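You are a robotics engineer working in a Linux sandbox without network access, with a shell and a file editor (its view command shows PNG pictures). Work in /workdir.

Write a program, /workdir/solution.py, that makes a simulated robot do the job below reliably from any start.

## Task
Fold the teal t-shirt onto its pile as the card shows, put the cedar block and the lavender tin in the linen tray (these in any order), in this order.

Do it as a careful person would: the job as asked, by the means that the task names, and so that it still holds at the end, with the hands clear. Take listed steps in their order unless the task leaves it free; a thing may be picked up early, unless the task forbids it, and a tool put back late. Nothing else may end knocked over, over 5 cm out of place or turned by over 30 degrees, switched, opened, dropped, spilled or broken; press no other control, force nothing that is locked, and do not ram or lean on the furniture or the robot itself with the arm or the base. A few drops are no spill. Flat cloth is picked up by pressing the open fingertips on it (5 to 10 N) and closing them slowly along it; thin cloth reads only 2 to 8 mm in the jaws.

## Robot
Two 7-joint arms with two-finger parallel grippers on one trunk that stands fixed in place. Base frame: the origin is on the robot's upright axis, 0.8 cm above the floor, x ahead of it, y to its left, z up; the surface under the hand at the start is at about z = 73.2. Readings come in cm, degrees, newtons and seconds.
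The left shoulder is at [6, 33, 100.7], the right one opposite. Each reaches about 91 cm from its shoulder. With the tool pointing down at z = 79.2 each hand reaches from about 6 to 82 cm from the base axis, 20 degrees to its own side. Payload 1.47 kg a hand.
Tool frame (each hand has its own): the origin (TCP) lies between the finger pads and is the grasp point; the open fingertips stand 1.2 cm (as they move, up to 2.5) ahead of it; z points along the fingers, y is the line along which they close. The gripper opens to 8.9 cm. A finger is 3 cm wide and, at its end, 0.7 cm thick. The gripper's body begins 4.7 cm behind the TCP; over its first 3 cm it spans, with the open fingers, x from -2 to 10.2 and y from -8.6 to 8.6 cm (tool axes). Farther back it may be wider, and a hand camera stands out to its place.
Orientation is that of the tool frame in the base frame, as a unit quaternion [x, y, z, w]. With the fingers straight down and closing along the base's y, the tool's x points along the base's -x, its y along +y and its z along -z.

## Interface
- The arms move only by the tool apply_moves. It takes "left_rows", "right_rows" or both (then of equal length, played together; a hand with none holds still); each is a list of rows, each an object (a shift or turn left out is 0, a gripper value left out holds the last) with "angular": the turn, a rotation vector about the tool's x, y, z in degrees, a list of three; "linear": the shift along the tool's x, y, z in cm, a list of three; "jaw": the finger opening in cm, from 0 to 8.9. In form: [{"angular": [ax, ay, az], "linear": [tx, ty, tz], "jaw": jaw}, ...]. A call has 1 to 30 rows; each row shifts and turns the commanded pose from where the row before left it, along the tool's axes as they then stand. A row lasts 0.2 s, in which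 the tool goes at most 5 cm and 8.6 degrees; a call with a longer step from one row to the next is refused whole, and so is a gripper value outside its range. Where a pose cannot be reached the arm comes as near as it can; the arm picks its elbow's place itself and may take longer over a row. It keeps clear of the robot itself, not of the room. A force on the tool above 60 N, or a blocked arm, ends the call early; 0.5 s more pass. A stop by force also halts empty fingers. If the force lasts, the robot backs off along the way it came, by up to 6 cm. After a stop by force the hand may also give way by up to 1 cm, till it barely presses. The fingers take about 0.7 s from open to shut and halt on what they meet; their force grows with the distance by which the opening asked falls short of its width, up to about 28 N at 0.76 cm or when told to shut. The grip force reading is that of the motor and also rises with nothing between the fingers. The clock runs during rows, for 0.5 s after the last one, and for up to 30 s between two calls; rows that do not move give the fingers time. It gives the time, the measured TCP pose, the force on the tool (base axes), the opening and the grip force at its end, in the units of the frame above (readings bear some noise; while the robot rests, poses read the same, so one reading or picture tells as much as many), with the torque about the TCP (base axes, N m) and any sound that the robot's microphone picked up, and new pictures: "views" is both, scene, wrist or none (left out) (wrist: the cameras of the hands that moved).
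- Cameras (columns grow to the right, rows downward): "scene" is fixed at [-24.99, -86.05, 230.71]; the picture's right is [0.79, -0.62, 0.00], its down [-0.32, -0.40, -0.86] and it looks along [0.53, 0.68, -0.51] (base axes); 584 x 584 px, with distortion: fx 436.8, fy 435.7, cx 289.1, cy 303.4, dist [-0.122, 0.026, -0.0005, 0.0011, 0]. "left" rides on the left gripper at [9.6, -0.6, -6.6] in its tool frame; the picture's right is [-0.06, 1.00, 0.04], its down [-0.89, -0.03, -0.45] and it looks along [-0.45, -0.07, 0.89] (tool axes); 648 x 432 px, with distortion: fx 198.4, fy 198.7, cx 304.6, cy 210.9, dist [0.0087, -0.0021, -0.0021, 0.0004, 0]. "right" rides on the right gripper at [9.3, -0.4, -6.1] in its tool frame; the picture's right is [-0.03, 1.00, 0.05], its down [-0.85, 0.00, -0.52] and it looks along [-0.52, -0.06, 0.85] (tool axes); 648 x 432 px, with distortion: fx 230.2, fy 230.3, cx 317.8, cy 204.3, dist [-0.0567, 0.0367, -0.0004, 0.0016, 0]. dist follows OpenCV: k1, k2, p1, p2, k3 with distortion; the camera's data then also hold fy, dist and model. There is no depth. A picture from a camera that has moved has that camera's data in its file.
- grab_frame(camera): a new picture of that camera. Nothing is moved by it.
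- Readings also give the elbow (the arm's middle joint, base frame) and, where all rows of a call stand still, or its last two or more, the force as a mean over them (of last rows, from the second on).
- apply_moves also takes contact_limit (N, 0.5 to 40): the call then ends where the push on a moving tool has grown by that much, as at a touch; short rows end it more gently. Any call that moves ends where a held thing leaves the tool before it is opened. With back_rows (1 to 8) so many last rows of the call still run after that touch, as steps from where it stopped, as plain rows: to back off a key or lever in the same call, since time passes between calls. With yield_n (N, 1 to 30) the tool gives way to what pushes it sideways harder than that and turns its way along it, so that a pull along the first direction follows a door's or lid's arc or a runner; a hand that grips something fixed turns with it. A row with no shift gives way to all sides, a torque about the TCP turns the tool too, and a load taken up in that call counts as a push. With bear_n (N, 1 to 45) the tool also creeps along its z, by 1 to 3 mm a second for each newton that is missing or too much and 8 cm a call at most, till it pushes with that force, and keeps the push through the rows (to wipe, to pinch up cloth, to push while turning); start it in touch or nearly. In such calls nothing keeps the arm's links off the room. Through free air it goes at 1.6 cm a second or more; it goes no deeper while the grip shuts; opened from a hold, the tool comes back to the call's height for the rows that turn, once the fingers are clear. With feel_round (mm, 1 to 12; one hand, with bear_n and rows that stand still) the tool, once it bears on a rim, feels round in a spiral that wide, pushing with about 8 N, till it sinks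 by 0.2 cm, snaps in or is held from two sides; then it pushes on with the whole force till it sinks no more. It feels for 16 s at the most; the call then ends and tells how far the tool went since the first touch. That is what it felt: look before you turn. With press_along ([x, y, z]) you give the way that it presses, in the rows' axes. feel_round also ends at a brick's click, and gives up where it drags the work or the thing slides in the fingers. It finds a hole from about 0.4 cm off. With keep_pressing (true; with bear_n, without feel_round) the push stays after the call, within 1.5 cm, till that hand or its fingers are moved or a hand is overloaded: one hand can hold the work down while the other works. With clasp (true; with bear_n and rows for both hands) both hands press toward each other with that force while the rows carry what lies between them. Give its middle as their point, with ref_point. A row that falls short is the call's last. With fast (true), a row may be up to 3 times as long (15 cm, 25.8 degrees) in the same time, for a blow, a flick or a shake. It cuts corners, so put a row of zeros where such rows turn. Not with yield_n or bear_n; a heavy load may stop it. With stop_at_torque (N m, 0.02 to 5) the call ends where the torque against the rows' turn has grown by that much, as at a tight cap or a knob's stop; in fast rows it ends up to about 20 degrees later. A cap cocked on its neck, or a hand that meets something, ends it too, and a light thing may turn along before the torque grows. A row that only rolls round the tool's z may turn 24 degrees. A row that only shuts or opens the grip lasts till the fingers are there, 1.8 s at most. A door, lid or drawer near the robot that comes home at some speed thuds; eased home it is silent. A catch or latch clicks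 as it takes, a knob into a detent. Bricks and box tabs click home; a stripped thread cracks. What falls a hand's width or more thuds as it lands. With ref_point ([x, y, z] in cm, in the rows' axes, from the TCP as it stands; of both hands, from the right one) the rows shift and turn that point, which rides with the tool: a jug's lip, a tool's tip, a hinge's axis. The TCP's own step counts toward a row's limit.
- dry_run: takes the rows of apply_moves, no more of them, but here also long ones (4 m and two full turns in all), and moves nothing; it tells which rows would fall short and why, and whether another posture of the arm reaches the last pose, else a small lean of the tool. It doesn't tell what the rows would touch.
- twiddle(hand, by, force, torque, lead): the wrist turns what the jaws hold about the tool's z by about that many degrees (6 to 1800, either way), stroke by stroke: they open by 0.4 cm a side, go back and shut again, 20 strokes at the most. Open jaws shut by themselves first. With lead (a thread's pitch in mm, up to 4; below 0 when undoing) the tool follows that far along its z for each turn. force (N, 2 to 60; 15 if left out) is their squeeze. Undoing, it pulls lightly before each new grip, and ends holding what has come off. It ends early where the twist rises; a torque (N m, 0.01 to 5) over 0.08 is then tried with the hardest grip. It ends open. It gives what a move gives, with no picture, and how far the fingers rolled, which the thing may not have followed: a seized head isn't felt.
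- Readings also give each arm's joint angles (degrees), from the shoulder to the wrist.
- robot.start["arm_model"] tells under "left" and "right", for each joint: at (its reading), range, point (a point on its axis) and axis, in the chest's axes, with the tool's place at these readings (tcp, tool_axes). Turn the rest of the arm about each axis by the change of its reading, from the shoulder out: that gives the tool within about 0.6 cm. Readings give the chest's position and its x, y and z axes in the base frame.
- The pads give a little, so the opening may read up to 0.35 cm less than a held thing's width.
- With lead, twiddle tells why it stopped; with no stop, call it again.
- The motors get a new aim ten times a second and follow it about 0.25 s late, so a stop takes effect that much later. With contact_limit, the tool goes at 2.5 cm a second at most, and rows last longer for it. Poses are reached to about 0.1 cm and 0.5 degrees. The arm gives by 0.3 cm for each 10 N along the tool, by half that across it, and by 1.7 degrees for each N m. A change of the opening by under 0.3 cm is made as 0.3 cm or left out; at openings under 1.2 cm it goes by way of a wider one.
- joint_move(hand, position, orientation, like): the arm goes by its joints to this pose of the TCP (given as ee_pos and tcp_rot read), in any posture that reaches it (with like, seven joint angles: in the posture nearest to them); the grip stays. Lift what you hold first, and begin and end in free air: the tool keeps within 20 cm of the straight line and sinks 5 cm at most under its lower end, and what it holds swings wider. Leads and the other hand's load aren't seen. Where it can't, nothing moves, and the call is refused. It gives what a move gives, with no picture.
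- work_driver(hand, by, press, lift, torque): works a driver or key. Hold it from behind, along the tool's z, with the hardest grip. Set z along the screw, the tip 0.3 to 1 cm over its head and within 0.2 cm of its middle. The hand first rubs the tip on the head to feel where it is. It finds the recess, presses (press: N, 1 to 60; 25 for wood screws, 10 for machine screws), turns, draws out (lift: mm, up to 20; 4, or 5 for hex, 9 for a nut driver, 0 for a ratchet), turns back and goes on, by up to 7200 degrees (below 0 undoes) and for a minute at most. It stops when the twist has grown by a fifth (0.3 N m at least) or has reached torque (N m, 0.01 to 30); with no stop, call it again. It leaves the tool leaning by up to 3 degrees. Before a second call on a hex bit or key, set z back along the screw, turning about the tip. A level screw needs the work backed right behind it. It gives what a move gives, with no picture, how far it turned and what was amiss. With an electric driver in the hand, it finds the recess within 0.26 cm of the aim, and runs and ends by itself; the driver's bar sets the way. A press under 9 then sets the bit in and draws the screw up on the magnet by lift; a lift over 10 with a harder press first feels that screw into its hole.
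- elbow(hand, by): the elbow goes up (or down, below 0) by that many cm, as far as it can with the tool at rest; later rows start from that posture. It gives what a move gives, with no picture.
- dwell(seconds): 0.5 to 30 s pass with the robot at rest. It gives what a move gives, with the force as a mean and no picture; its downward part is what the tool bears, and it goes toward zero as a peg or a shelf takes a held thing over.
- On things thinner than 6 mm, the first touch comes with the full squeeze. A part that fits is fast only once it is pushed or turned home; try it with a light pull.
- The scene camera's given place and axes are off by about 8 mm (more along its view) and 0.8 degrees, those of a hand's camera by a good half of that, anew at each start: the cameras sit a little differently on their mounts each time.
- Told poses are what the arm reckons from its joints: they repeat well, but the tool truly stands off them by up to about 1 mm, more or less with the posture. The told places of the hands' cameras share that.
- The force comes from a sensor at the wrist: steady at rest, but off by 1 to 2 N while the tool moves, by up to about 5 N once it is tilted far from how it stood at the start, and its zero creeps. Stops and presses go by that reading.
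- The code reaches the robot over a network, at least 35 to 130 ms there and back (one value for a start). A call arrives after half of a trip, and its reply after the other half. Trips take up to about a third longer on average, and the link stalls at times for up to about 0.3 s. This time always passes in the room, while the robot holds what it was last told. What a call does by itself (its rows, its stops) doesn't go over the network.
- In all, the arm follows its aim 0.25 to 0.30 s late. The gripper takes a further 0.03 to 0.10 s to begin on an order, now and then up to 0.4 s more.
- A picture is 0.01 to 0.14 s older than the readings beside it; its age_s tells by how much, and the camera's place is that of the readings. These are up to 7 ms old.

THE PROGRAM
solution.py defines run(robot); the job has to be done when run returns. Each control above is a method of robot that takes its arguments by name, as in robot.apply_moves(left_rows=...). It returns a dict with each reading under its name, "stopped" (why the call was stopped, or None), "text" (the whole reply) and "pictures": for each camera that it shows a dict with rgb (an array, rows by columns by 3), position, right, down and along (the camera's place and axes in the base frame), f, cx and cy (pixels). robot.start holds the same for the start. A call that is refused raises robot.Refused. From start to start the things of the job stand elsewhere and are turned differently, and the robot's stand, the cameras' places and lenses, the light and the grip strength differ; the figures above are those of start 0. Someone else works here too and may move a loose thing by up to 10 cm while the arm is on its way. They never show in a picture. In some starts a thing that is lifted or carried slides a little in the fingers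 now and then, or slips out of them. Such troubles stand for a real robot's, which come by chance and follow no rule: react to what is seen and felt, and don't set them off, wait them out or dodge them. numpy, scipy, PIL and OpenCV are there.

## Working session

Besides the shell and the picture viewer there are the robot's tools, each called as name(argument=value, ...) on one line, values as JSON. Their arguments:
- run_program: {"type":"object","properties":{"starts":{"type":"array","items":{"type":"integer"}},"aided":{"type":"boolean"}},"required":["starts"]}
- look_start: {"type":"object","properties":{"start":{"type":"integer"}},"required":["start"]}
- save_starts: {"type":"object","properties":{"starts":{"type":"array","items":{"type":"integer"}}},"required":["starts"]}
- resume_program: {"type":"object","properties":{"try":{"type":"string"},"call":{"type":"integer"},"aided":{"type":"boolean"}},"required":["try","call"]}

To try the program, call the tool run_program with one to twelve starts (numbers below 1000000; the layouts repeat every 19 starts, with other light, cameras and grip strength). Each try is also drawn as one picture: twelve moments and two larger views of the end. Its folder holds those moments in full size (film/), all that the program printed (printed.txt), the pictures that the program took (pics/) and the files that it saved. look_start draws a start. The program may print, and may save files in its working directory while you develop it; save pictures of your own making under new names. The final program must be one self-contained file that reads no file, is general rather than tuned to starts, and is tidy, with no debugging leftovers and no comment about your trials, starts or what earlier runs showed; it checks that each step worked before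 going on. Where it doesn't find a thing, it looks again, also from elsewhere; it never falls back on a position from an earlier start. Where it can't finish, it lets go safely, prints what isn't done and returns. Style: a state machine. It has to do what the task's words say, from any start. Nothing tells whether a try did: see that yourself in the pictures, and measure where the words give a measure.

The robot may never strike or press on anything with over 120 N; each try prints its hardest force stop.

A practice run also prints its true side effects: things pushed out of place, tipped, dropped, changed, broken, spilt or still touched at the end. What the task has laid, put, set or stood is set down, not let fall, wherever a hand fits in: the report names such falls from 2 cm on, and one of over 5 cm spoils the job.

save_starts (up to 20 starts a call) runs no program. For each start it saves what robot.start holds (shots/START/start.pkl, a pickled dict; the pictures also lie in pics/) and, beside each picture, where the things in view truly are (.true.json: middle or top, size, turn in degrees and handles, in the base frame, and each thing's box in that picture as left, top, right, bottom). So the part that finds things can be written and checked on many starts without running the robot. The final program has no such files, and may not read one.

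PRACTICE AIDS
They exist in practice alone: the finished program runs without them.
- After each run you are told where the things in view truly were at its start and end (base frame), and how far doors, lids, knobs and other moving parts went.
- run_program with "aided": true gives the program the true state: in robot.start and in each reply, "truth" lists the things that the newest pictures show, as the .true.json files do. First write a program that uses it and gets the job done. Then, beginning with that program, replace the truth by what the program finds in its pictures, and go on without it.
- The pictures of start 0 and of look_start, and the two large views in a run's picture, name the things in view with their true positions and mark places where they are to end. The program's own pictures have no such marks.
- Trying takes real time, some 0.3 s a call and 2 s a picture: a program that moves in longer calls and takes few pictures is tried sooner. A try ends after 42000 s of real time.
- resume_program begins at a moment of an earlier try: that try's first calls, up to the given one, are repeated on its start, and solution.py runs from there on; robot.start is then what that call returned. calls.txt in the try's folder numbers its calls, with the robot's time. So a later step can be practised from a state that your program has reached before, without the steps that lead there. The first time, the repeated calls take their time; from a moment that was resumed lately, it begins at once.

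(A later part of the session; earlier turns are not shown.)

```bash
cd /workdir; cat src/a_base.py src/b_eyes.py
```

```text
"""Folds the teal t-shirt onto its pile, then puts the cedar block and the lavender tin in the tray.

Lengths are in cm, angles in degrees and places in the base frame. Poses of a hand are those of its
fingertips. The job is a state machine (class Job): each state looks, acts and names the next state.
"""
from collections import Counter, namedtuple
from contextlib import suppress
import os, pickle, time, re  #D

import cv2
import numpy as np
from scipy import ndimage
from scipy.optimize import least_squares, minimize
from scipy.spatial.transform import Rotation

HANDS = ("left", "right")
SIDE = {"left": 1, "right": -1}
OTHER = {"left": "right", "right": "left"}
UP = np.array([0.0, 0.0, 1.0])
WIDE = 8.9                  # the jaws' widest opening
FINGER_HALF_WIDTH = 1.45
FINGER_LENGTH = 2.5         # from the TCP to the tips of nearly shut fingers
CAMERA_MOUNT = np.array([9.5, 0.0, -6.4])
CAMERA_DOWN_TILT = 29       # the tilt at which a hand's camera looks straight down
EASY_STRETCH = 61.0
FULL_STRETCH = 64.0
ELBOW_UP = [20, -10, 0, 120, 0, 45, 0]
ROUGH_TABLE_Z = 73.7
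T0 = time.time()  #D
START = int(os.getcwd().split('start')[-1].split('_')[0]) if 'start' in os.getcwd() else -1  #D
np.set_printoptions(precision=1, suppress=True, linewidth=200)  #D
KEPT = [0]  #D
def keep(name, thing):  #D
    KEPT[0] += 1; print('  keep', KEPT[0], name)  #D
    import __main__  #D
    for k, v in list(globals().items()):  #D
        if isinstance(v, type) and v.__module__ == '<run_path>': v.__module__ = '__main__'; setattr(__main__, k, v)  #D
    if START >= 0: pickle.dump(thing, open(f'k{KEPT[0]:03d}_{name}.pkl', 'wb'))  #D


class Hitch(Exception):
    """A step did not go as planned."""


# ---------------------------------------------------------------- geometry

def turn(axis, degrees):
    return Rotation.from_euler(axis, degrees, degrees=True).as_matrix()


def heading(degrees):
    return np.array([np.cos(np.radians(degrees)), np.sin(np.radians(degrees))])


def bearing(vector):
    return float(np.degrees(np.arctan2(vector[1], vector[0])))


def wrap(degrees, period=360.0):
    return (degrees + period / 2) % period - period / 2


def length(vector):
    return float(np.linalg.norm(vector))


def unit(vector):
    return np.asarray(vector, float) / max(length(vector), 1e-9)


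def at(xy, z):
    return np.array([xy[0], xy[1], z], float)


def blend(axes, other, share):
    """The orientation that lies this share of the way from one to the other."""
    return axes @ Rotation.from_rotvec(Rotation.from_matrix(axes.T @ other).as_rotvec() * share).as_matrix()


class Frame:
    """A level frame with coordinates (ahead, left)."""

    def __init__(self, origin, yaw):
        self.origin = np.array(origin[:2], float)
        self.yaw = float(yaw)
        self.axes = np.array([heading(yaw), heading(yaw + 90)])
        self.ahead, self.left = self.axes

    def world(self, local):
        return self.origin + np.asarray(local, float) @ self.axes

    def local(self, world):
        return (np.asarray(world, float)[..., :2] - self.origin) @ self.axes.T


# ---------------------------------------------------------------- the arms

Goal = namedtuple("Goal", "tip axes jaw", defaults=(None, None, None))


def aim(yaw, tilt):
    """Tool axes with the fingers tilted from straight down toward yaw, and the camera on that side."""
    return turn("z", yaw) @ turn("y", -tilt) @ np.diag([1.0, -1.0, -1.0])


def tip_offset(axes):
    """From the TCP to the lowest edge of the fingertips."""
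    return axes @ [-FINGER_HALF_WIDTH * np.clip(axes[2, 0] / 0.4, -1, 1), 0, FINGER_LENGTH]


def shoulder(hand):
    return np.array([6.0, 33.0 * SIDE[hand], 100.7])


def outward(hand, place):
    """The bearing of a place from a hand's shoulder."""
    return bearing(np.asarray(place)[:2] - shoulder(hand)[:2])


def stretch(hand, tip, axes):
    """How far the upper arm and the forearm have to span for this pose."""
    wrist = tip - tip_offset(axes) - 24.7 * axes[:, 2] - shoulder(hand)
    along = wrist @ axes[:, 2]
    return float(np.hypot(along, np.sqrt(max(wrist @ wrist - along ** 2, 0)) - 7.6))


def reaching(hand, tip, yaw, least=0, most=65):
    """The axes of this yaw with the least tilt at which the hand reaches the place with ease."""
    choices = [aim(yaw, tilt) for tilt in np.arange(least, most + 1, 2.5)]
    spans = np.array([stretch(hand, tip, axes) for axes in choices])
    return choices[int(np.argmax(spans <= max(EASY_STRETCH, spans.min() + 0.5)))]


def leaning(axes, toward, degrees):
    """These axes with the fingers swung toward a bearing."""
    return Rotation.from_rotvec(at(heading(toward - 90), 0) * degrees, degrees=True).as_matrix() @ axes


def within_reach(hand, goal, limit=FULL_STRETCH):
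    """The goal with the fingers swung outward, and then drawn in, as far as the arm's length demands."""
    tip, axes = goal.tip, goal.axes
    while stretch(hand, tip, axes) > limit:
        swung = leaning(axes, outward(hand, tip), 2)
        if swung[2, 2] < -0.4 and stretch(hand, tip, swung) < stretch(hand, tip, axes) - 0.1:
            axes = swung
        else:
            tip = tip - at(0.3 * heading(outward(hand, tip)), 0)
    return Goal(tip, axes, goal.jaw)


def camera_at(place, yaw=0, tilt=CAMERA_DOWN_TILT):
    """The goal that brings a hand's camera to this place, with the fingers out of the way."""
    axes = aim(yaw, tilt)
    return Goal(np.asarray(place, float) - axes @ CAMERA_MOUNT + tip_offset(axes), axes, WIDE)


class Leg:
    """A straight move of one or both hands to their goals; with ramp the jaws move evenly along it."""

    def __init__(self, goals, rows=1, step=4.8, ramp=False):
        self.goals, self.rows, self.step, self.ramp = goals, rows, step, ramp


class Arms:
    """Moves the hands through legs and keeps the newest readings."""

    def __init__(self, robot):
        self.robot = robot
        self.reply = robot.start
        self.jaw = dict.fromkeys(HANDS, WIDE)
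        self.sunk = dict.fromkeys(HANDS, 0.0)   # how far a pressing hand's aim lies under its place

    def axes(self, hand):
        return Rotation.from_quat(self.reply[hand + "_tcp_rot"]).as_matrix()

    def tip(self, hand):
        return np.array(self.reply[hand + "_ee_pos"], float) + tip_offset(self.axes(hand))

    def gap(self, hand):
        return float(self.reply[hand + "_finger_gap"])

    def joints(self, hand):
        return np.array(self.reply[hand + "_joint angles"], float)

    def force(self, hand):
        return np.array(self.reply[hand + "_force"], float)

    def _tracks(self, legs, coarse=False):
        """For each hand that the legs name, its poses row by row, from where it is aimed now."""
        tracks = {hand: [Goal(self.tip(hand) - self.sunk[hand] * UP, self.axes(hand), self.jaw[hand])]
                  for hand in HANDS if any(hand in leg.goals for leg in legs)}
        for leg in legs:
            count, ends = leg.rows, {}
            for hand, track in tracks.items():
                now = track[-1]
                end = Goal(*(old if new is None else new for old, new in zip(now, leg.goals.get(hand, Goal()))))
                end = within_reach(hand, end)
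                angle = Rotation.from_matrix(now.axes.T @ end.axes).magnitude()
                count = max(count, int(np.ceil(max((length(end.tip - now.tip) + 6 * angle) / leg.step,
                                                   np.degrees(angle) / 8.4))))
                ends[hand] = now, end
            count = 1 if coarse else count
            for hand, (now, end) in ends.items():
                for share in np.arange(1, count + 1) / count:
                    jaw = now.jaw + (end.jaw - now.jaw) * share if leg.ramp else end.jaw
                    tracks[hand].append(Goal(now.tip + (end.tip - now.tip) * share,
                                             blend(now.axes, end.axes, share), jaw))
        return tracks

    @staticmethod
    def _rows(track):
        rows = []
        for now, then in zip(track, track[1:]):
            shift = (then.tip - tip_offset(then.axes)) - (now.tip - tip_offset(now.axes))
            row = {"linear": (now.axes.T @ shift).tolist(),
                   "angular": Rotation.from_matrix(now.axes.T @ then.axes).as_rotvec(degrees=True).tolist()}
            if then.jaw != now.jaw:
                row["jaw"] = float(np.clip(then.jaw, 0, WIDE))
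            rows.append(row)
        return rows

    def move(self, *legs, **options):
        """Plays the legs. Tells whether a touch that was asked for ended them; any other stop is a hitch."""
        tracks = self._tracks(legs)
        count = len(next(iter(tracks.values()))) - 1
        t = self.reply['time_s']  #D
        for first in range(0, count, 30):
            parts = {hand: track[first:first + 31] for hand, track in tracks.items()}
            try:
                self.reply = self.robot.apply_moves(
                    **{hand + "_rows": self._rows(part) for hand, part in parts.items()}, **options)
            except self.robot.Refused as refusal:
                raise Hitch(f"a move was refused: {refusal}") from refusal
            self.show(count, t)  #D
            for hand, part in parts.items():
                self.jaw[hand] = part[-1].jaw
                self.sunk[hand] = 0.4 if "bear_n" in options else 0.0
            if self.reply["stopped"] and "contact_limit" in options:
                return True
            if self.reply["stopped"]:
                raise Hitch(self.reply["stopped"])
            if "out of reach" in self.reply["text"] and any(
                    length(self.tip(hand) - part[-1].tip) > 1.5 for hand, part in parts.items()):
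                raise Hitch("a pose was out of reach")
        return False

    def can_move(self, *legs):
        """Whether the arms reach every pose of these legs without meeting each other."""
        rows = {hand + "_rows": self._rows(track) for hand, track in self._tracks(legs, coarse=True).items()}
        try:
            text = self.robot.dry_run(**rows)["text"]
            if 'fall short' in text: print('  dry n', re.sub(r'hand would fall short: row [0-9, ]*|\(1 is at the shoulder\)', '', text).replace('\n', ' ')[:250])  #D
            return "fall short" not in text
        except self.robot.Refused:
            return False

    def show(self, count, t):  #D
        import inspect; L = self.reply; f = inspect.currentframe().f_back.f_back  #D
        print(f"  {f.f_code.co_name} n{count} dt{L['time_s']-t:.1f} t{L['time_s']:.0f} r{time.time()-T0:.0f}", *[f"| {h[0]} {self.tip(h)} F{length(self.force(h)):.0f} {self.gap(h)} q{self.joints(h).astype(int)}" for h in HANDS], 'STOP ' + L['stopped'][:70] if L['stopped'] else '')  #D
        for l in L['text'].split('\n'):  #D
            if not l.startswith(('time_s', 'left_', 'right_', 'chest', 'head pan', 'stopped', 'left joints', 'right joints', 'pictures')): print('     !', l[:220])  #D
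    def swing(self, hand, goal, like=ELBOW_UP):
        """Brings an arm to a goal by its joints, in the posture that leaves it the most room."""
        try:
            self.reply = self.robot.joint_move(
                hand=hand, position=(goal.tip - tip_offset(goal.axes)).tolist(),
                orientation=Rotation.from_matrix(goal.axes).as_quat().tolist(), like=like)
        except self.robot.Refused as refusal:
            raise Hitch(f"a move by the joints was refused: {refusal}") from refusal
        self.sunk[hand] = 0.0
        self.show(0, 0)  #D


# ---------------------------------------------------------------- pictures

class Patch:
    """A rectangle of a frame, seen from above as an image whose top is ahead."""

    def __init__(self, frame, ahead, left, scale):
        self.frame, self.scale = frame, scale
        self.corner = np.array([ahead[1], left[1]], float)
        self.shape = (int((ahead[1] - ahead[0]) * scale), int((left[1] - left[0]) * scale))
        self.places = self.world(np.stack(np.meshgrid(np.arange(self.shape[1]), np.arange(self.shape[0])), -1))

    @classmethod
    def around(cls, place, radius, scale, yaw=0):
        return cls(Frame(place, yaw), (-radius, radius), (-radius, radius), scale)

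    def world(self, pixels):
        return self.frame.world(self.corner - np.asarray(pixels, float)[..., ::-1] / self.scale)

    def pixels(self, world):
        return ((self.corner - self.frame.local(world)) * self.scale)[..., ::-1]

    def sample(self, image, world):
        pixels = self.pixels(world)
        values = ndimage.map_coordinates(np.asarray(image, np.float32), pixels.reshape(-1, 2).T[::-1], order=1)
        return values.reshape(pixels.shape[:-1])

    def blobs(self, mask, least):
        """The connected parts of a mask of at least this area, largest first."""
        count, labels, stats, _ = cv2.connectedComponentsWithStats(mask.astype(np.uint8))
        order = sorted(range(1, count), key=lambda index: -stats[index, cv2.CC_STAT_AREA])
        return [labels == index for index in order if stats[index, cv2.CC_STAT_AREA] >= least * self.scale ** 2]

    def outline(self, mask):
        contours, _ = cv2.findContours(mask.astype(np.uint8), cv2.RETR_EXTERNAL, cv2.CHAIN_APPROX_NONE)
        return self.world(max(contours, key=cv2.contourArea)[:, 0])

    def depth(self, mask):
        """How far inside the mask each pixel lies; below zero outside it."""
        inside, outside = (cv2.distanceTransform(part.astype(np.uint8), cv2.DIST_L2, 5) for part in (mask, ~mask))
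        return np.where(mask, inside - 0.5, 0.5 - outside) / self.scale


class View:
    """A picture with its camera's place, set right by the error (shift, turn) of that camera's mount."""

    def __init__(self, picture, error=np.zeros(6), white=np.ones(3)):
        told = np.array([picture["right"], picture["down"], picture["along"]], float).T
        self.position = np.array(picture["position"], float) + told @ error[:3]
        self.axes = told @ Rotation.from_rotvec(error[3:], degrees=True).as_matrix()
        self.focal = np.array([picture["f"], picture.get("fy", picture["f"])], float)
        self.centre = np.array([picture["cx"], picture["cy"]], float)
        self.distortion = np.array(picture.get("dist", np.zeros(5)), float)
        self.rgb, self.white = np.asarray(picture["rgb"], np.uint8), white

    def project(self, points):
        local = (points - self.position) @ self.axes
        x, y = (local[..., axis] / np.maximum(local[..., 2], 1e-3) for axis in (0, 1))
        k1, k2, p1, p2, k3 = self.distortion
        r2 = x * x + y * y
        gain = 1 + r2 * (k1 + r2 * (k2 + r2 * k3))
        pixels = np.stack([x * gain + 2 * p1 * x * y + p2 * (r2 + 2 * x * x),
                           y * gain + p1 * (r2 + 2 * y * y) + 2 * p2 * x * y], -1) * self.focal + self.centre
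        pixels[(r2 > 9) | (1 + r2 * (3 * k1 + r2 * (5 * k2 + 7 * r2 * k3)) < 0.1)] = -1e4
        return pixels

    def rays(self, pixels):
        """The directions of these pixels in the camera's own axes."""
        lens = np.array([[self.focal[0], 0, self.centre[0]], [0, self.focal[1], self.centre[1]], [0, 0, 1]])
        flat = cv2.undistortPointsIter(np.array(pixels, float).reshape(-1, 1, 2), lens, self.distortion,
                                       None, None, (3, 40, 1e-6)).reshape(-1, 2)
        rays = np.column_stack([flat, np.ones(len(flat))])
        return rays / np.linalg.norm(rays, axis=1, keepdims=True)

    def top(self, patch, z):
        """The patch at this height in true colours; black where the picture does not show it."""
        pixels = self.project(np.dstack([patch.places, np.full(patch.shape, z)])).astype(np.float32)
        image = cv2.remap(self.rgb, pixels, None, cv2.INTER_CUBIC, borderMode=cv2.BORDER_REPLICATE)
        seen = np.all((pixels >= 0) & (pixels <= np.array(self.rgb.shape[1::-1]) - 1), axis=-1)
        levels = np.arange(256.0)[:, None, None]
        balance = levels / self.white ** (1 - (levels / 255) ** 10)      # what is overexposed stays so
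        return cv2.LUT(image, balance.astype(np.float32)) * seen[..., None]


def colour_cast(picture):
    """A camera's colour cast, from the grey floor in the lower half of a picture."""
    rgb = cv2.blur(np.asarray(picture["rgb"], np.uint8), (7, 7))
    floor = rgb[len(rgb) // 2:].reshape(-1, 3).astype(float)
    floor = floor[(floor.min(axis=1) > 50) & (floor.max(axis=1) < 245)]
    return np.median(floor / floor.mean(axis=1, keepdims=True), axis=0) if len(floor) else np.ones(3)


def mount_errors(shots):
    """The errors of the cameras' mounts at which the rays to the same spots in several pictures meet."""
    sift = cv2.SIFT_create(1500, contrastThreshold=0.015, enable_precise_upscale=True)
    features = []
    for _, picture in shots:
        view = View(picture)
        spots, marks = sift.detectAndCompute(cv2.cvtColor(view.rgb, cv2.COLOR_RGB2GRAY), None)
        features.append((view.rays([spot.pt for spot in spots]), marks))
    pairs = np.array([(i, j, *features[i][0][best.queryIdx], *features[j][0][best.trainIdx])
                      for i in range(len(shots)) for j in range(i)
                      for best, second in cv2.BFMatcher().knnMatch(features[i][1], features[j][1], 2)
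                      if best.distance < 0.8 * second.distance])
    first, second = pairs[:, :2].astype(int).T

    def meeting(errors):
        """By how many pixels the rays of each pair miss each other, and how far off and how high they meet."""
        views = [View(picture, errors.reshape(2, 6)[HANDS.index(hand)]) for hand, picture in shots]
        axes, origins = np.array([view.axes for view in views]), np.array([view.position for view in views])
        one = np.einsum("nij,nj->ni", axes[first], pairs[:, 2:5])
        two = np.einsum("nij,nj->ni", axes[second], pairs[:, 5:8])
        base, normal = origins[second] - origins[first], np.cross(one, two)
        miss = (base * normal).sum(1) / np.sqrt((np.cross(base, one) ** 2 + np.cross(base, two) ** 2).sum(1))
        distance = (np.cross(base, two) * normal).sum(1) / ((normal ** 2).sum(1) + 1e-9)
        return 230 * miss, distance, origins[first, 2] + one[:, 2] * distance

    errors = np.zeros(12)
    for limit, scale in ((12, 2), (1.5, 0.3)):
        miss, distance, height = meeting(errors)
        sound = (np.abs(miss) < limit) & (distance > 15) & (height > -15)
        weight = np.where(height[sound] > ROUGH_TABLE_Z - 10, 1.0, 0.3)
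        errors = least_squares(lambda trial: np.concatenate([meeting(trial)[0][sound] * weight, 0.8 * trial]),
                               errors, loss="soft_l1", f_scale=scale, max_nfev=15).x
    return dict(zip(HANDS, errors.reshape(2, 6)))


# ---------------------------------------------------------------- finding things

def coloured(image, hue, spread, saturation):
    hsv = cv2.cvtColor(cv2.GaussianBlur(image, (0, 0), 1.0), cv2.COLOR_RGB2HSV)
    return (np.abs(wrap(hsv[..., 0] - hue)) < spread) & (hsv[..., 1] > saturation) & (hsv[..., 2] > 25)


def is_teal(image):
    return coloured(image, 178, 37, 0.22)


def is_wood(image):
    return coloured(image, 45, 45, 0.13) & (image[..., 0] > 90)


def is_pink(image):
    return coloured(image, 345, 35, 0.09)


def box_of(points):
    """The frame (long side ahead) and the size of the least rectangle round these points."""
    centre, size, yaw = cv2.minAreaRect(np.asarray(points, np.float32))
    return Frame(centre, yaw if size[0] >= size[1] else yaw + 90), np.sort(size)[::-1]


def strongest_step(patch, image, origin, yaw, offsets, half_length, enough=np.inf):
    """Among lines across this heading, the offset and size of the image's greatest rise, or its first great enough."""
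    grid = np.stack(np.meshgrid(offsets, np.linspace(-half_length, half_length, 40), indexing="ij"), -1)
    frame = Frame(origin, yaw)
    rise = patch.sample(image, frame.world(grid + [0.25, 0])) - patch.sample(image, frame.world(grid - [0.25, 0]))
    steps = np.sort(rise, axis=1)[:, 6:-6].mean(axis=1)
    if steps.max() > enough:
        steps = steps[offsets < offsets[np.argmax(steps > enough)] + 0.7]
    return float(offsets[np.argmax(steps)]), float(steps.max())


def find_table_edge(views, z):
    """A frame on the table's near edge that heads across the table."""
    patch = Patch(Frame((0, 0), 0), (25, 75), (-40, 40), 4)
    tops = [view.top(patch, z) for view in views]
    warmth = cv2.GaussianBlur(sum((top[..., 0] - top[..., 2]) / (top[..., 0] + 30) for top in tops), (0, 0), 1.5)
    yaw, (offset, _) = max(((yaw, strongest_step(patch, warmth, (0, 0), yaw, np.arange(35, 65, 0.25), 28))
                            for yaw in np.arange(-20, 20.1, 0.5)), key=lambda found: found[1][1])
    return Frame(offset * heading(yaw), yaw)


Pile = namedtuple("Pile", "frame size top")       # the frame heads toward the collar
Tray = namedtuple("Tray", "frame width")          # the frame is at the far wall and heads out of the tray
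Thing = namedtuple("Thing", "frame size")         # the frame heads along the long side


def find_pile(view, patch, top, yaw):
    """The pile whose top is at this height; its collar is at the end that shows seams."""
    image = view.top(patch, top - 0.7)
    blobs = patch.blobs(ndimage.binary_opening(ndimage.binary_fill_holes(is_pink(image)), iterations=2), 150)
    blobs = [blob for blob in blobs if box_of(patch.outline(blob))[1][0] < 24]
    if not blobs:
        return None
    mask = ndimage.binary_fill_holes(blobs[0])
    points = patch.places[mask][::7]
    middle = points.mean(axis=0)
    frame = max((Frame(middle, yaw + off) for off in np.arange(-30, 30.1, 0.5)),
                key=lambda trial: patch.sample(mask, trial.world(trial.local(points) * [1, -1])).sum())
    outline = frame.local(patch.outline(mask))
    frame = Frame(frame.world((outline.min(axis=0) + outline.max(axis=0)) / 2), frame.yaw)
    grey = cv2.GaussianBlur(image.mean(axis=2), (0, 0), 1.5)
    end = np.stack(np.meshgrid(np.arange(1.5, 6.5, 0.2), np.arange(-2.5, 2.6, 0.5)), -1)
    seams = [np.abs(np.diff(patch.sample(grey, frame.world(way * end)).mean(axis=0), 2)).sum() for way in (1, -1)]
    return Pile(Frame(frame.origin, frame.yaw + 180 * (seams[1] > 1.5 * seams[0])), np.ptp(outline, axis=0), top)


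def find_tray(view, z, pile):
    """The tray round the pile, by the step from its shaded inner walls to its bright rim."""
    ahead = wrap(pile.frame.yaw, 180)
    floor = pile.frame.origin + 9 * heading(ahead)
    patch = Patch.around(floor, 22, 8)
    brightness = np.log(view.top(patch, z + 2.2)[..., 1] + 20)

    def walls(yaw, ways):
        return np.array([strongest_step(patch, brightness, floor, yaw + way, np.arange(8, 17, 0.1), 8, 0.08)
                         for way in ways]).T

    yaw = max(ahead + np.arange(-10, 10.1, 0.5), key=lambda trial: walls(trial, (90, -90))[1].sum())
    (far, left, right), steps = walls(yaw, (0, 90, -90))
    if steps.min() < 0.04:
        return None
    return Tray(Frame(Frame(floor, yaw).world([far, (left - right) / 2]), yaw), left + right)


def find_tin(view, patch, z, allowed):
    """The tin is a small compact patch of lavender, or of white where the light glares on its lid."""
    top = view.top(patch, z + 1.4)
    red, green, blue = cv2.split(cv2.GaussianBlur(top, (0, 0), 1.0))
    lavender = coloured(top, 275, 35, 0.15)
    for mask in lavender | (blue > 0.96 * green) & (red > 0.93 * green) & (red > 130), lavender:
        for blob in patch.blobs(ndimage.binary_opening(ndimage.binary_fill_holes(mask & allowed), iterations=2), 8):
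            centre, radius = cv2.minEnclosingCircle(patch.outline(blob).astype(np.float32))
            ring = centre + (radius + 1) * np.array([heading(angle) for angle in range(0, 360, 10)])
            compact = blob.sum() > 1.7 * (radius * patch.scale) ** 2
            if 1.8 < radius < 4.2 and compact and patch.sample(blue < 0.93 * red, ring).mean() > 0.65:
                return Thing(Frame(centre, 0), np.full(2, 2 * radius))
    return None


def find_block(view, patch, z, allowed):
    """The block is the sharp-edged oblong that is redder than the wood round it."""
    top = view.top(patch, z + 1.4)
    smooth = cv2.GaussianBlur(top, (0, 0), 0.12 * patch.scale) + 10
    redness = np.log(smooth[..., 0] / smooth[..., 1]) - 0.3 * np.log(smooth[..., 1])
    warm = coloured(top, 25, 45, 0.1) & allowed
    if not warm.any():
        return None
    found, best = None, 0.03
    for level in np.median(redness[warm]) + np.arange(0.03, 0.5, 0.025):
        mask = ndimage.binary_opening((redness > level) & warm, iterations=max(1, int(0.3 * patch.scale)))
        for blob in patch.blobs(mask, 8):
            frame, size = box_of(patch.outline(blob))
            filled = ndimage.binary_fill_holes(blob).sum() / patch.scale ** 2 / np.prod(size + 1 / patch.scale)
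            if 4.5 < size[0] < 8.5 and 1.6 < size[1] < 5.2 and filled > 0.75:
                depth = patch.depth(blob)
                inner, outer = (depth > 0) & (depth < 0.5), (depth < 0) & (depth > -0.5)
                score = (np.median(redness[inner]) - np.percentile(redness[outer], 70)) * filled ** 3
                if score > best and warm[outer].mean() > 0.6:
                    found, best = Thing(frame, size), score
    return found
```

```bash
cd /workdir; cat src/c_shirt.py src/d_job.py
```

```text
# ---------------------------------------------------------------- the shirt

# The shirt's outline as (from the hem toward the collar, from its middle line).
HALF_OUTLINE = np.array([(0, 13.3), (20.5, 13.3), (19, 17), (26, 21.2), (27, 20.5), (32.1, 10.8), (34.1, 6),
                         (35.3, 4.6), (34.4, 1.8)])
NECK = np.array([31.0, 0])
COLLAR_PEAK = HALF_OUTLINE[-2]
OUTLINE = np.vstack([HALF_OUTLINE, HALF_OUTLINE[::-1] * [1, -1]])
PATTERN = Patch(Frame((0, 0), 0), (-12, 48), (-34, 34), 4)
PATTERN_MASK = cv2.fillPoly(np.zeros(PATTERN.shape, np.uint8), [PATTERN.pixels(OUTLINE).round().astype(int)], 1) > 0
PATTERN_DEPTH = PATTERN.depth(PATTERN_MASK) - 0.125
PATTERN_RIM = PATTERN.outline(PATTERN_MASK)[::4]
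PATTERN_MIDDLE = PATTERN.places[PATTERN_MASK].mean(axis=0)
SHIRT_AREA = cv2.contourArea(OUTLINE.astype(np.float32))

Oblong = namedtuple("Oblong", "frame size filled")


class Cloth:
    """The teal cloth as seen from above: what some view shows as teal and none as bare table."""

    def __init__(self, views, patch, z):
        tops = [view.top(patch, z) for view in views]
        mask = np.any([is_teal(top) for top in tops], axis=0) & ~np.any([is_wood(top) for top in tops], axis=0)
        blobs = patch.blobs(mask, 25)
        if not blobs:
            raise Hitch("the shirt is not in view")
        self.views, self.patch, self.z = views, patch, z
        self.mask = ndimage.binary_fill_holes(blobs[0])
        self.points = patch.places[self.mask]
        self.middle = self.points.mean(axis=0)
        self.area = len(self.points) / patch.scale ** 2
        self.rim = patch.outline(self.mask)
        self._depth = patch.depth(self.mask)

    def depth(self, places):
        return self.patch.sample(self._depth + 20, places) - 20

    def corner(self, near, out, radius=3.5):
        """Of the cloth near a place, the point that lies farthest in this direction."""
        distance = np.linalg.norm(self.points - near, axis=1)
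        close = self.points[distance < max(radius, distance.min() + 2)]
        return close[close @ out > (close @ out).max() - 0.25].mean(axis=0)

    def way_out(self, place, radius=5):
        """The direction in which the cloth points at this place of its rim."""
        points = self.points[::7]
        return unit(place - points[np.linalg.norm(points - place, axis=1) < radius].mean(axis=0))

    def pointedness(self, places):
        """How good a tip the rim makes at each of these places: sharp, but with enough cloth to pinch."""
        ring = 3 * np.array([heading(angle) for angle in range(0, 360, 10)])
        flesh = np.array([self.depth(place - 2.7 * self.way_out(place)) for place in places])
        return (self.depth(places[:, None] + ring) < 0).mean(axis=1) - 0.5 * (flesh < 0.6)

    def edge(self, inside, out):
        """Where the cloth ends on the way from a place inside it in this direction."""
        line = inside + np.arange(0, 45, 0.05)[:, None] * out
        return line[np.argmax(self.depth(line) < 0)]

    def oblong(self, yaw):
        """The rectangle that the cloth fills best, heading within 45 degrees of this yaw."""
        points = self.points[::5]
        frame = min((Frame(self.middle, trial) for trial in yaw + np.arange(-45, 45, 0.5)),
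                    key=lambda trial: np.prod(np.mean(trial.local(points) ** 4, axis=0)))
        rim = frame.local(self.rim)
        size = np.ptp(rim, axis=0)
        return Oblong(Frame(frame.world(rim.min(axis=0) + size / 2), frame.yaw), size, self.area / np.prod(size))


def pattern_depth(points):
    return PATTERN.sample(PATTERN_DEPTH + 15, points) - 15


class Lie:
    """How the shirt lies: its frame, the line (bearing, offset) beyond which it is folded over, and its size."""

    def __init__(self, x, y, yaw, fold, offset, percent=96):
        self.frame = Frame((x, y), yaw)
        self.normal, self.offset, self.scale = heading(fold), offset, percent / 100
        self.open_side = 1 if self.normal[1] < 0 else -1

    def beyond(self, points):
        return (np.asarray(points) - PATTERN_MIDDLE) @ self.normal - self.offset

    def opposite(self, points):
        return points - 2 * self.beyond(points)[..., None] * self.normal

    def place(self, points):
        """Where these points of the pattern lie on the table."""
        return self.frame.world(self.scale * (points - 2 * np.maximum(self.beyond(points), 0)[..., None] * self.normal))

    def depth(self, places):
        points = self.frame.local(places) / self.scale
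        return np.minimum(-self.beyond(points), np.maximum(pattern_depth(points), pattern_depth(self.opposite(points))))

    def by_larger_part(self):
        """The same lie, told so that the smaller part is the one that is folded over."""
        if self.offset >= 0:
            return self
        hem, collar = self.frame.world(self.scale * self.opposite(np.array([(0.0, 0), (1, 0)])))
        return Lie(*hem, bearing(collar - hem), 180 - bearing(self.normal), -self.offset, 100 * self.scale)

    def is_bare(self, point):
        """Whether the fold leaves this point of the pattern clear of the other part."""
        return abs(self.beyond(point)) > 1.5 and pattern_depth(self.opposite(point)) < -1.5

    def neck(self, cloth):
        """The frame in the middle of the collar's edge, from the collar's peak on the open side."""
        ahead, out = self.frame.ahead, self.open_side * self.frame.left
        peak = cloth.corner(self.place(COLLAR_PEAK * [1, self.open_side]), unit(ahead + 0.2 * out), 2.5)
        return Frame(peak - 0.9 * ahead - COLLAR_PEAK[1] * out, self.frame.yaw)

    def gaps(self, cloth):
        """How far the cloth's rim is from this outline, and how far the pattern sticks out of the cloth."""
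        return np.concatenate([self.depth(cloth.rim[::5]), np.minimum(cloth.depth(self.place(PATTERN_RIM)), 0)])


def fit_lie(cloth, folded):
    """The flat, or the once folded, lie that fits the cloth best, and the mean gap between their outlines."""
    folds = [(angle, offset) for angle in range(0, 360, 15) for offset in (1, 4, 8, 12)] if folded else [(0, 99)]
    yaws = np.arange(0, 360, 12)
    rims = np.array([Frame(cloth.middle, yaw).local(cloth.rim[::12]) for yaw in yaws])
    grid = PATTERN.places[::6, ::6]
    guesses = []
    for fold in folds:
        lie = Lie(0, 0, 0, *fold)
        covered = grid[lie.depth(grid) > 0]
        middle = covered.mean(axis=0)
        misfits = np.abs(lie.depth(rims + middle)).mean(axis=1) + abs(len(covered) * 2.25 - cloth.area) / 200
        guesses += [(misfits[i], (*(cloth.middle - Frame((0, 0), yaws[i]).world(middle)), yaws[i], *fold, 96))
                    for i in np.argsort(misfits)[:2]]

    def gaps(values):
        return Lie(*values).gaps(cloth)

    def slopes(values):
        return np.column_stack([(gaps(values + step) - gaps(values - step)) / 0.4 for step in 0.2 * np.eye(6)])

    bounds = [-np.inf] * 5 + [90], [np.inf] * 5 + [106]
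    best = min((least_squares(gaps, values, slopes, bounds, loss="cauchy", f_scale=0.8, x_scale=[1, 1, 3, 3, 1, 1], max_nfev=15)
                for _, values in sorted(guesses)[:8]), key=lambda fit: fit.cost)
    return Lie(*best.x).by_larger_part(), float(np.abs(best.fun).mean())


def front_neckline(cloth, neck, angles, leeway):
    """How dark the deep neckline of the shirt's front shows at these angles round the neck, and how far off centre."""
    spokes = np.array([heading(180 - angle) for angle in angles])
    centres = np.stack(np.meshgrid(*(np.arange(-way, way, 0.12) for way in leeway)), -1).reshape(-1, 1, 2)
    patch = Patch.around(neck.origin, 12, 10)
    darkness = np.zeros(len(centres))
    for view in cloth.views:
        shade = cv2.GaussianBlur(np.log(view.top(patch, cloth.z).mean(axis=2) + 10), (0, 0), 1.0)
        rings = np.array([patch.sample(shade, neck.world(centres + radius * spokes))
                          for radius in np.arange(4.4, 6.1, 0.27)])
        seam = (np.minimum(rings[:-4], rings[4:]) - rings[2:-2]).max(axis=0)
        darkness = np.maximum(darkness, np.percentile(seam, 25, axis=1))
    return darkness.max(), centres[np.argmax(darkness), 0, 1]


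# ---------------------------------------------------------------- the job

Grip = namedtuple("Grip", "place axes out")   # out: the way to the cloth's edge, where the moving finger starts
HEM_CORNER = np.array([0.0, 13.3]), unit([-1, 1])     # a point of the outline and the way out there
CUFF = np.array([26.3, 21.0]), unit([0.2, 1])
CUFF_HOLD = np.array([25.7, 19.2])
HEM_HOLD = np.array([1.3, 11.5])
SIDE_LENGTH = 24.3          # from the hold on the cuff to that on the hem
SKEW = 20                   # how far the closing line may be off the way to the edge
POSTURES = (35, 20), (52, 20), (60, 35)
CENTRE = 24.0               # how far from the table's edge the spread shirt's middle line is to lie
HALF_WIDTH = 7.6
CREASE_ALONG = np.array([2.0, 30.0])
STRIP_WIDTHS = np.array([13.9, 15.9])
LOOP = 0  #D
PINCH_TILT = 15
FOLDED_LENGTH = 18.0
FOLDED_SIZE = np.array([FOLDED_LENGTH, 2 * HALF_WIDTH])
FINDERS = {"lavender tin": find_tin, "cedar block": find_block}
PILE_HEIGHT = 4.4
TRAY_FLOOR = 0.4
STOW_TILT = 32              # keeps the hand clear of both the pile and the card
CARRY_HEIGHT = 4.2          # of the fingertips, so that what they hold just clears the tray's rim
BITE = 2.7
HEM_BITE = 1.8
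HEM_INSET = 2.2
CREASE_BITE = 3.6
HELD_LENGTH = 3.3
LAY_REST = 1.8
HEM_OVER = 2.3
PAT_JAW = 6.4
PAT_FORCE = 5
PATS = [(ahead, left) for ahead in (-6, -2, 2) for left in (1.8, -1.8)]
LAY_DRAG = 4
FAR_SHORT, FAR_REST, FAR_SWEEP = 2.0, 1.5, 2.0
HEM_DRIFT = 0.3
EDGE_LEAN = 20
LAY_ROLL = 45
ARC = 0.85
PULL = 12
HEM_TILT = 15
HEM_WIDEN = 0
TURN_JAWS = 5.0, 8.0
HEM_AHEAD = 3.8
LEFT_ASKEW, HEM_ASIDE = 17, 5
TURN_SKEW, TURN_TILT = 30, 20


def grip_axes(hand, tip, closing, least=0, skew=0):
    """Axes within reach at which the fingers close along this bearing, give or take the skew, or as nearly as can be."""
    easy = outward(hand, tip) - 10 * SIDE[hand]
    off = wrap(closing + 90 - easy, 180)
    off -= np.clip(off, -skew, skew)
    for share in np.linspace(1, 0, 11):
        axes = reaching(hand, tip, easy + off * share, least)
        if stretch(hand, tip, axes) < FULL_STRETCH - 1.5:
            break
    return axes


def finger_toward(axes, way):
    """The level direction of the finger that lies this way; zero if neither does."""
    share = axes[:2, 1] @ unit(way)
    return axes[:2, 1] * np.sign(share) * (abs(share) > 0.4)


def mirrored(point, line):
    along = unit(line[1] - line[0])
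    return 2 * (line[0] + along * ((point - line[0]) @ along)) - point


def first(choices, complaint):
    for choice in choices:
        if choice is not None:
            return choice
    raise Hitch(complaint)


class Job:
    def __init__(self, robot):
        self.robot, self.arms = robot, Arms(robot)
        self.errors = dict.fromkeys(HANDS, np.zeros(6))
        self.casts = dict.fromkeys(HANDS, np.ones(3))
        self.z = ROUGH_TABLE_Z
        self.work = Frame((48, 0), 0)       # on the table's near edge, in the middle of the free room
        self.table = self.pile = self.tray = None
        self.cloth = self.lie = self.laid = self.oblong = None
        self.folds = self.spreads = self.misses = 0
        self.smoothed = False
        self.things, self.stowed = {}, {}
        self.wanted = self.carrier = None

    # ------------------------------------------------------------ looking

    def spot(self, ahead, left, height):
        """A place over the free part of the table, measured from the middle of its near edge."""
        return at(self.work.world([ahead, left]), self.z + height)

    def view(self, hand):
        return View(self.robot.grab_frame(camera=hand)["pictures"][hand], self.errors[hand], self.casts[hand])

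    def look(self, goals, hands=None):
        self.arms.move(Leg(goals), Leg({}))
        return [self.view(hand) for hand in hands or goals]

    def parked(self, hand):
        return camera_at([52, self.work.origin[1] / 2 + 40 * SIDE[hand], self.z + 36])

    def unwind(self, hand):
        """Brings an arm back to its roomy posture if its joints have wound up."""
        if np.abs(self.arms.joints(hand)[[0, 2, 4]]).max() > 55:
            self.arms.swing(hand, self.parked(hand))

    def lift_hands(self):
        low = {hand: self.arms.tip(hand) for hand in HANDS if self.arms.tip(hand)[2] < self.z + 14}
        if low:
            self.arms.move(Leg({hand: Goal(at(tip[:2] + [0, 4 * SIDE[hand]], self.z + 15)) for hand, tip in low.items()}))
        for hand in HANDS:
            self.unwind(hand)

    def look_down(self, place, height):
        """A view from above this place, by the nearer hand."""
        hand = "left" if place[1] > 0 else "right"
        self.lift_hands()
        view, = self.look({hand: camera_at(at(place, self.z + height), self.work.yaw),
                           OTHER[hand]: self.parked(OTHER[hand])}, [hand])
        keep('down', ([view], self.work, self.z, self.arms.reply.get('truth')))  #D
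        return view

    def seek(self, name, finder, near, farther=()):
        """Looks from above this place, then from round about it and from farther places, till the finder succeeds."""
        places = [near + shift for shift in np.array([(0, 0), (-7, 5), (5, -7)])] + list(farther)
        return first((finder(self.look_down(place, 32)) for place in places), f"the {name} was not found")

    def seek_thing(self, name):
        def finder(view):
            places = self.table.places
            return FINDERS[name](view, self.table, self.z, (self.work.local(places)[..., 0] > 0.5) & ~self.in_tray(places, -2.5))

        near = self.things[name].frame.origin - [8, 0] if name in self.things else self.work.world([5, 25])
        self.things[name] = self.seek(name, finder, near, self.work.world([(12, 48), (28, 25), (12, 0), (28, -10)]))

    def in_tray(self, places, margin=0.0):
        ahead, left = np.moveaxis(self.tray.frame.local(places), -1, 0)
        return (ahead < margin) & (np.abs(left) < self.tray.width / 2 + margin)

    def room(self):
        """How far the table is free to the right and to the left of the work's middle."""
        return (self.work.local(self.tray.frame.world([-15, self.tray.width / 2 + 1]))[1],
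                min(self.work.local(thing.frame.origin)[1] for thing in self.things.values()) - 3)

    def look_at_pile(self):
        def finder(view):
            pile = find_pile(view, Patch.around(self.pile.frame.origin, 22, 8), self.pile.top, self.work.yaw)
            tray = pile and find_tray(view, self.z, pile)
            return tray and (pile, tray)

        pile, self.tray = self.seek("pile in its tray", finder, self.pile.frame.origin + 3 * self.work.ahead)
        yaw = pile.frame.yaw + np.clip(wrap(self.tray.frame.yaw - pile.frame.yaw, 180), -3, 3)
        self.pile = pile._replace(frame=Frame(pile.frame.origin, yaw))

    def look_at_cloth(self):
        self.lift_hands()
        views = self.look({hand: camera_at(self.spot(11, 14 * SIDE[hand], 43), self.work.yaw, 38) for hand in HANDS})
        keep('cloth', (views, self.work, self.z + .35 * self.folds, self.arms.reply.get('truth')))  #D
        return Cloth(views, self.table, self.z + 0.3 + 0.35 * self.folds)

    def touch(self, hand, place, z):
        """The height of the surface at this place, which is at about z."""
        axes = reaching(hand, at(place, z), outward(hand, place) / 2)
        self.arms.move(Leg({hand: Goal(at(place, z + 12), axes, 2.0)}), Leg({hand: Goal(at(place, z + 2.5))}))
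        if not self.arms.move(Leg({hand: Goal(at(place, z - 3))}, step=0.25), contact_limit=3):
            raise Hitch("no surface was felt")
        self.arms.move(Leg({hand: Goal()}, rows=5), bear_n=2, press_along=(axes.T @ -UP).tolist())
        height = self.arms.tip(hand)[2]
        self.arms.move(Leg({hand: Goal(at(place, z + 12))}))
        return height

    # ------------------------------------------------------------ handling cloth

    def approach(self, grips, opening=4.0):
        """The legs that bring the open fingers down on the cloth."""
        starts = {hand: at(grip.place + finger_toward(grip.axes, grip.out) * (opening - 0.4) / 2,
                           self.z + 0.7 + abs(grip.axes[2, 1]) * (opening / 2 + 0.7)) for hand, grip in grips.items()}
        return [Leg({hand: Goal(starts[hand] + 6 * UP, grips[hand].axes, opening) for hand in grips}),
                Leg({hand: Goal(starts[hand]) for hand in grips}, rows=3)]

    def pinch(self, grips, opening=4.0):
        """Tells whether each hand holds cloth after a pinch on the table."""
        self.arms.move(*self.approach(grips, opening))
        self.squeeze(grips, opening)
        return self.holding(grips)

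    def squeeze(self, grips, opening):
        """Presses the open fingertips on the cloth and shuts them along it."""
        down = unit(sum(grip.axes.T @ -UP for grip in grips.values()))
        shut = {hand: Goal(at(grip.place, self.arms.tip(hand)[2] - abs(grip.axes[2, 1]) * (opening - 1) / 2) + 0.01,
                           None, 0.0) for hand, grip in grips.items()}
        self.arms.move(Leg({}, rows=3), Leg(shut, rows=5, ramp=True), bear_n=6, press_along=down.tolist())

    def take(self, grips, opening):
        self.misses = 0 if self.pinch(grips, opening + 0.5 * self.misses) else self.misses % 3 + 1
        if self.misses:
            raise Hitch("a pinch took no cloth")

    def holding(self, hands):
        return all(0.06 < self.arms.gap(hand) < 2.5 for hand in hands)

    def carry(self, hands, *legs, **options):
        self.arms.move(*legs, **options)
        if not self.holding(hands):
            raise Hitch("the cloth is not in the fingers")

    def let_go(self, ways, sweep=2.0):
        """Opens the fingers toward the cloth's edge, strokes the pinched bit out that way and lifts."""
        opened, swept, lifted = {}, {}, {}
        for hand, way in ways.items():
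            tip = self.arms.tip(hand) + at(1.3 * finger_toward(self.arms.axes(hand), way), 0)
            opened[hand] = Goal(tip + 0.05 * UP, None, 3.0)
            swept[hand] = Goal(tip + at(sweep * way, 0.3))
            lifted[hand] = Goal(tip + at(1.25 * sweep * way, 6))
        self.arms.move(Leg(opened, rows=3, ramp=True), Leg(swept, rows=2), Leg(lifted))

    def carried(self, hand, tip, least=30):
        return Goal(tip, reaching(hand, tip, outward(hand, tip) - 10 * SIDE[hand], least, 80))

    def trail(self, hand, way):
        """Lets the hanging shirt down in the free room, moving left (1) or right (-1), and lets go of it."""
        self.arms.move(Leg({hand: self.carried(hand, self.spot(20, -14 * way, 42))}),
                       Leg({hand: self.carried(hand, self.spot(20, 12 * way, 1.5))}))
        self.let_go({hand: np.zeros(2)})

    def both(self, ahead, left, height, span):
        """Goals for the two hands that hold the cloth between them."""
        return {hand: self.carried(hand, self.spot(ahead, left + side * span / 2, height), min(12 + 1.5 * ahead, 30))
                for hand, side in SIDE.items()}

    def over_edge(self, cuff_hand):
        """For the cuff's and the hem's hand, the places (ahead, height) that draw the hanging shirt up over
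        the table's edge and fold the held side in; and how far ahead its middle line then lies."""
        collar = SIDE[cuff_hand]
        far = Goal(self.spot(CENTRE + 14, 9.5 * collar, 13), aim(self.work.yaw - 70 * collar, 20))
        reach = self.work.local(within_reach(cuff_hand, far, FULL_STRETCH - 1.5).tip)[0]
        height = min(12.7 + 2 * (CENTRE + 14 - reach), 17)
        centre = reach - 14 + (height - 12.7) / 2
        cuff = [(-8, 40.5), (-8, 39.5), (-6, 17), (12, 9), (reach, height), (centre + 6, 9), (centre - 1, 6), (centre - 3.3, 1)]
        hem = [(-8, 35), (-8, 34), (-6, 10), (7, 5), (centre + 10.3, 4.5), (centre + 6.5, 4), (centre + 3.5, 2.7), (centre + 2.2, 1)]
        return cuff, hem, centre

    def tip_grip(self, hand, cloth, tip, bite=BITE, least=0):
        out = cloth.way_out(tip)
        place = tip - bite * out
        return Grip(place, grip_axes(hand, at(place, self.z), bearing(out), least), out)

    def arc(self, grips, ends, rest):
        """The legs that carry pinched cloth over to the end grips, at this height over the table."""
        count = max(8, int(max(length(ends[hand].place - grips[hand].place) for hand in grips) / 2.5))
        legs = []
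        for angle in np.linspace(0, np.pi, count + 1)[1:]:
            share, goals = (1 - np.cos(angle)) / 2, {}
            for hand, grip in grips.items():
                way = ends[hand].place - grip.place
                height = 0.5 + (rest - 0.5) * share + ARC * length(way) / 2 * np.sin(angle)
                goals[hand] = Goal(at(grip.place + way * share, self.z + height),
                                   blend(grip.axes, ends[hand].axes, share), 0.0)
            legs.append(Leg(goals))
        return legs
```

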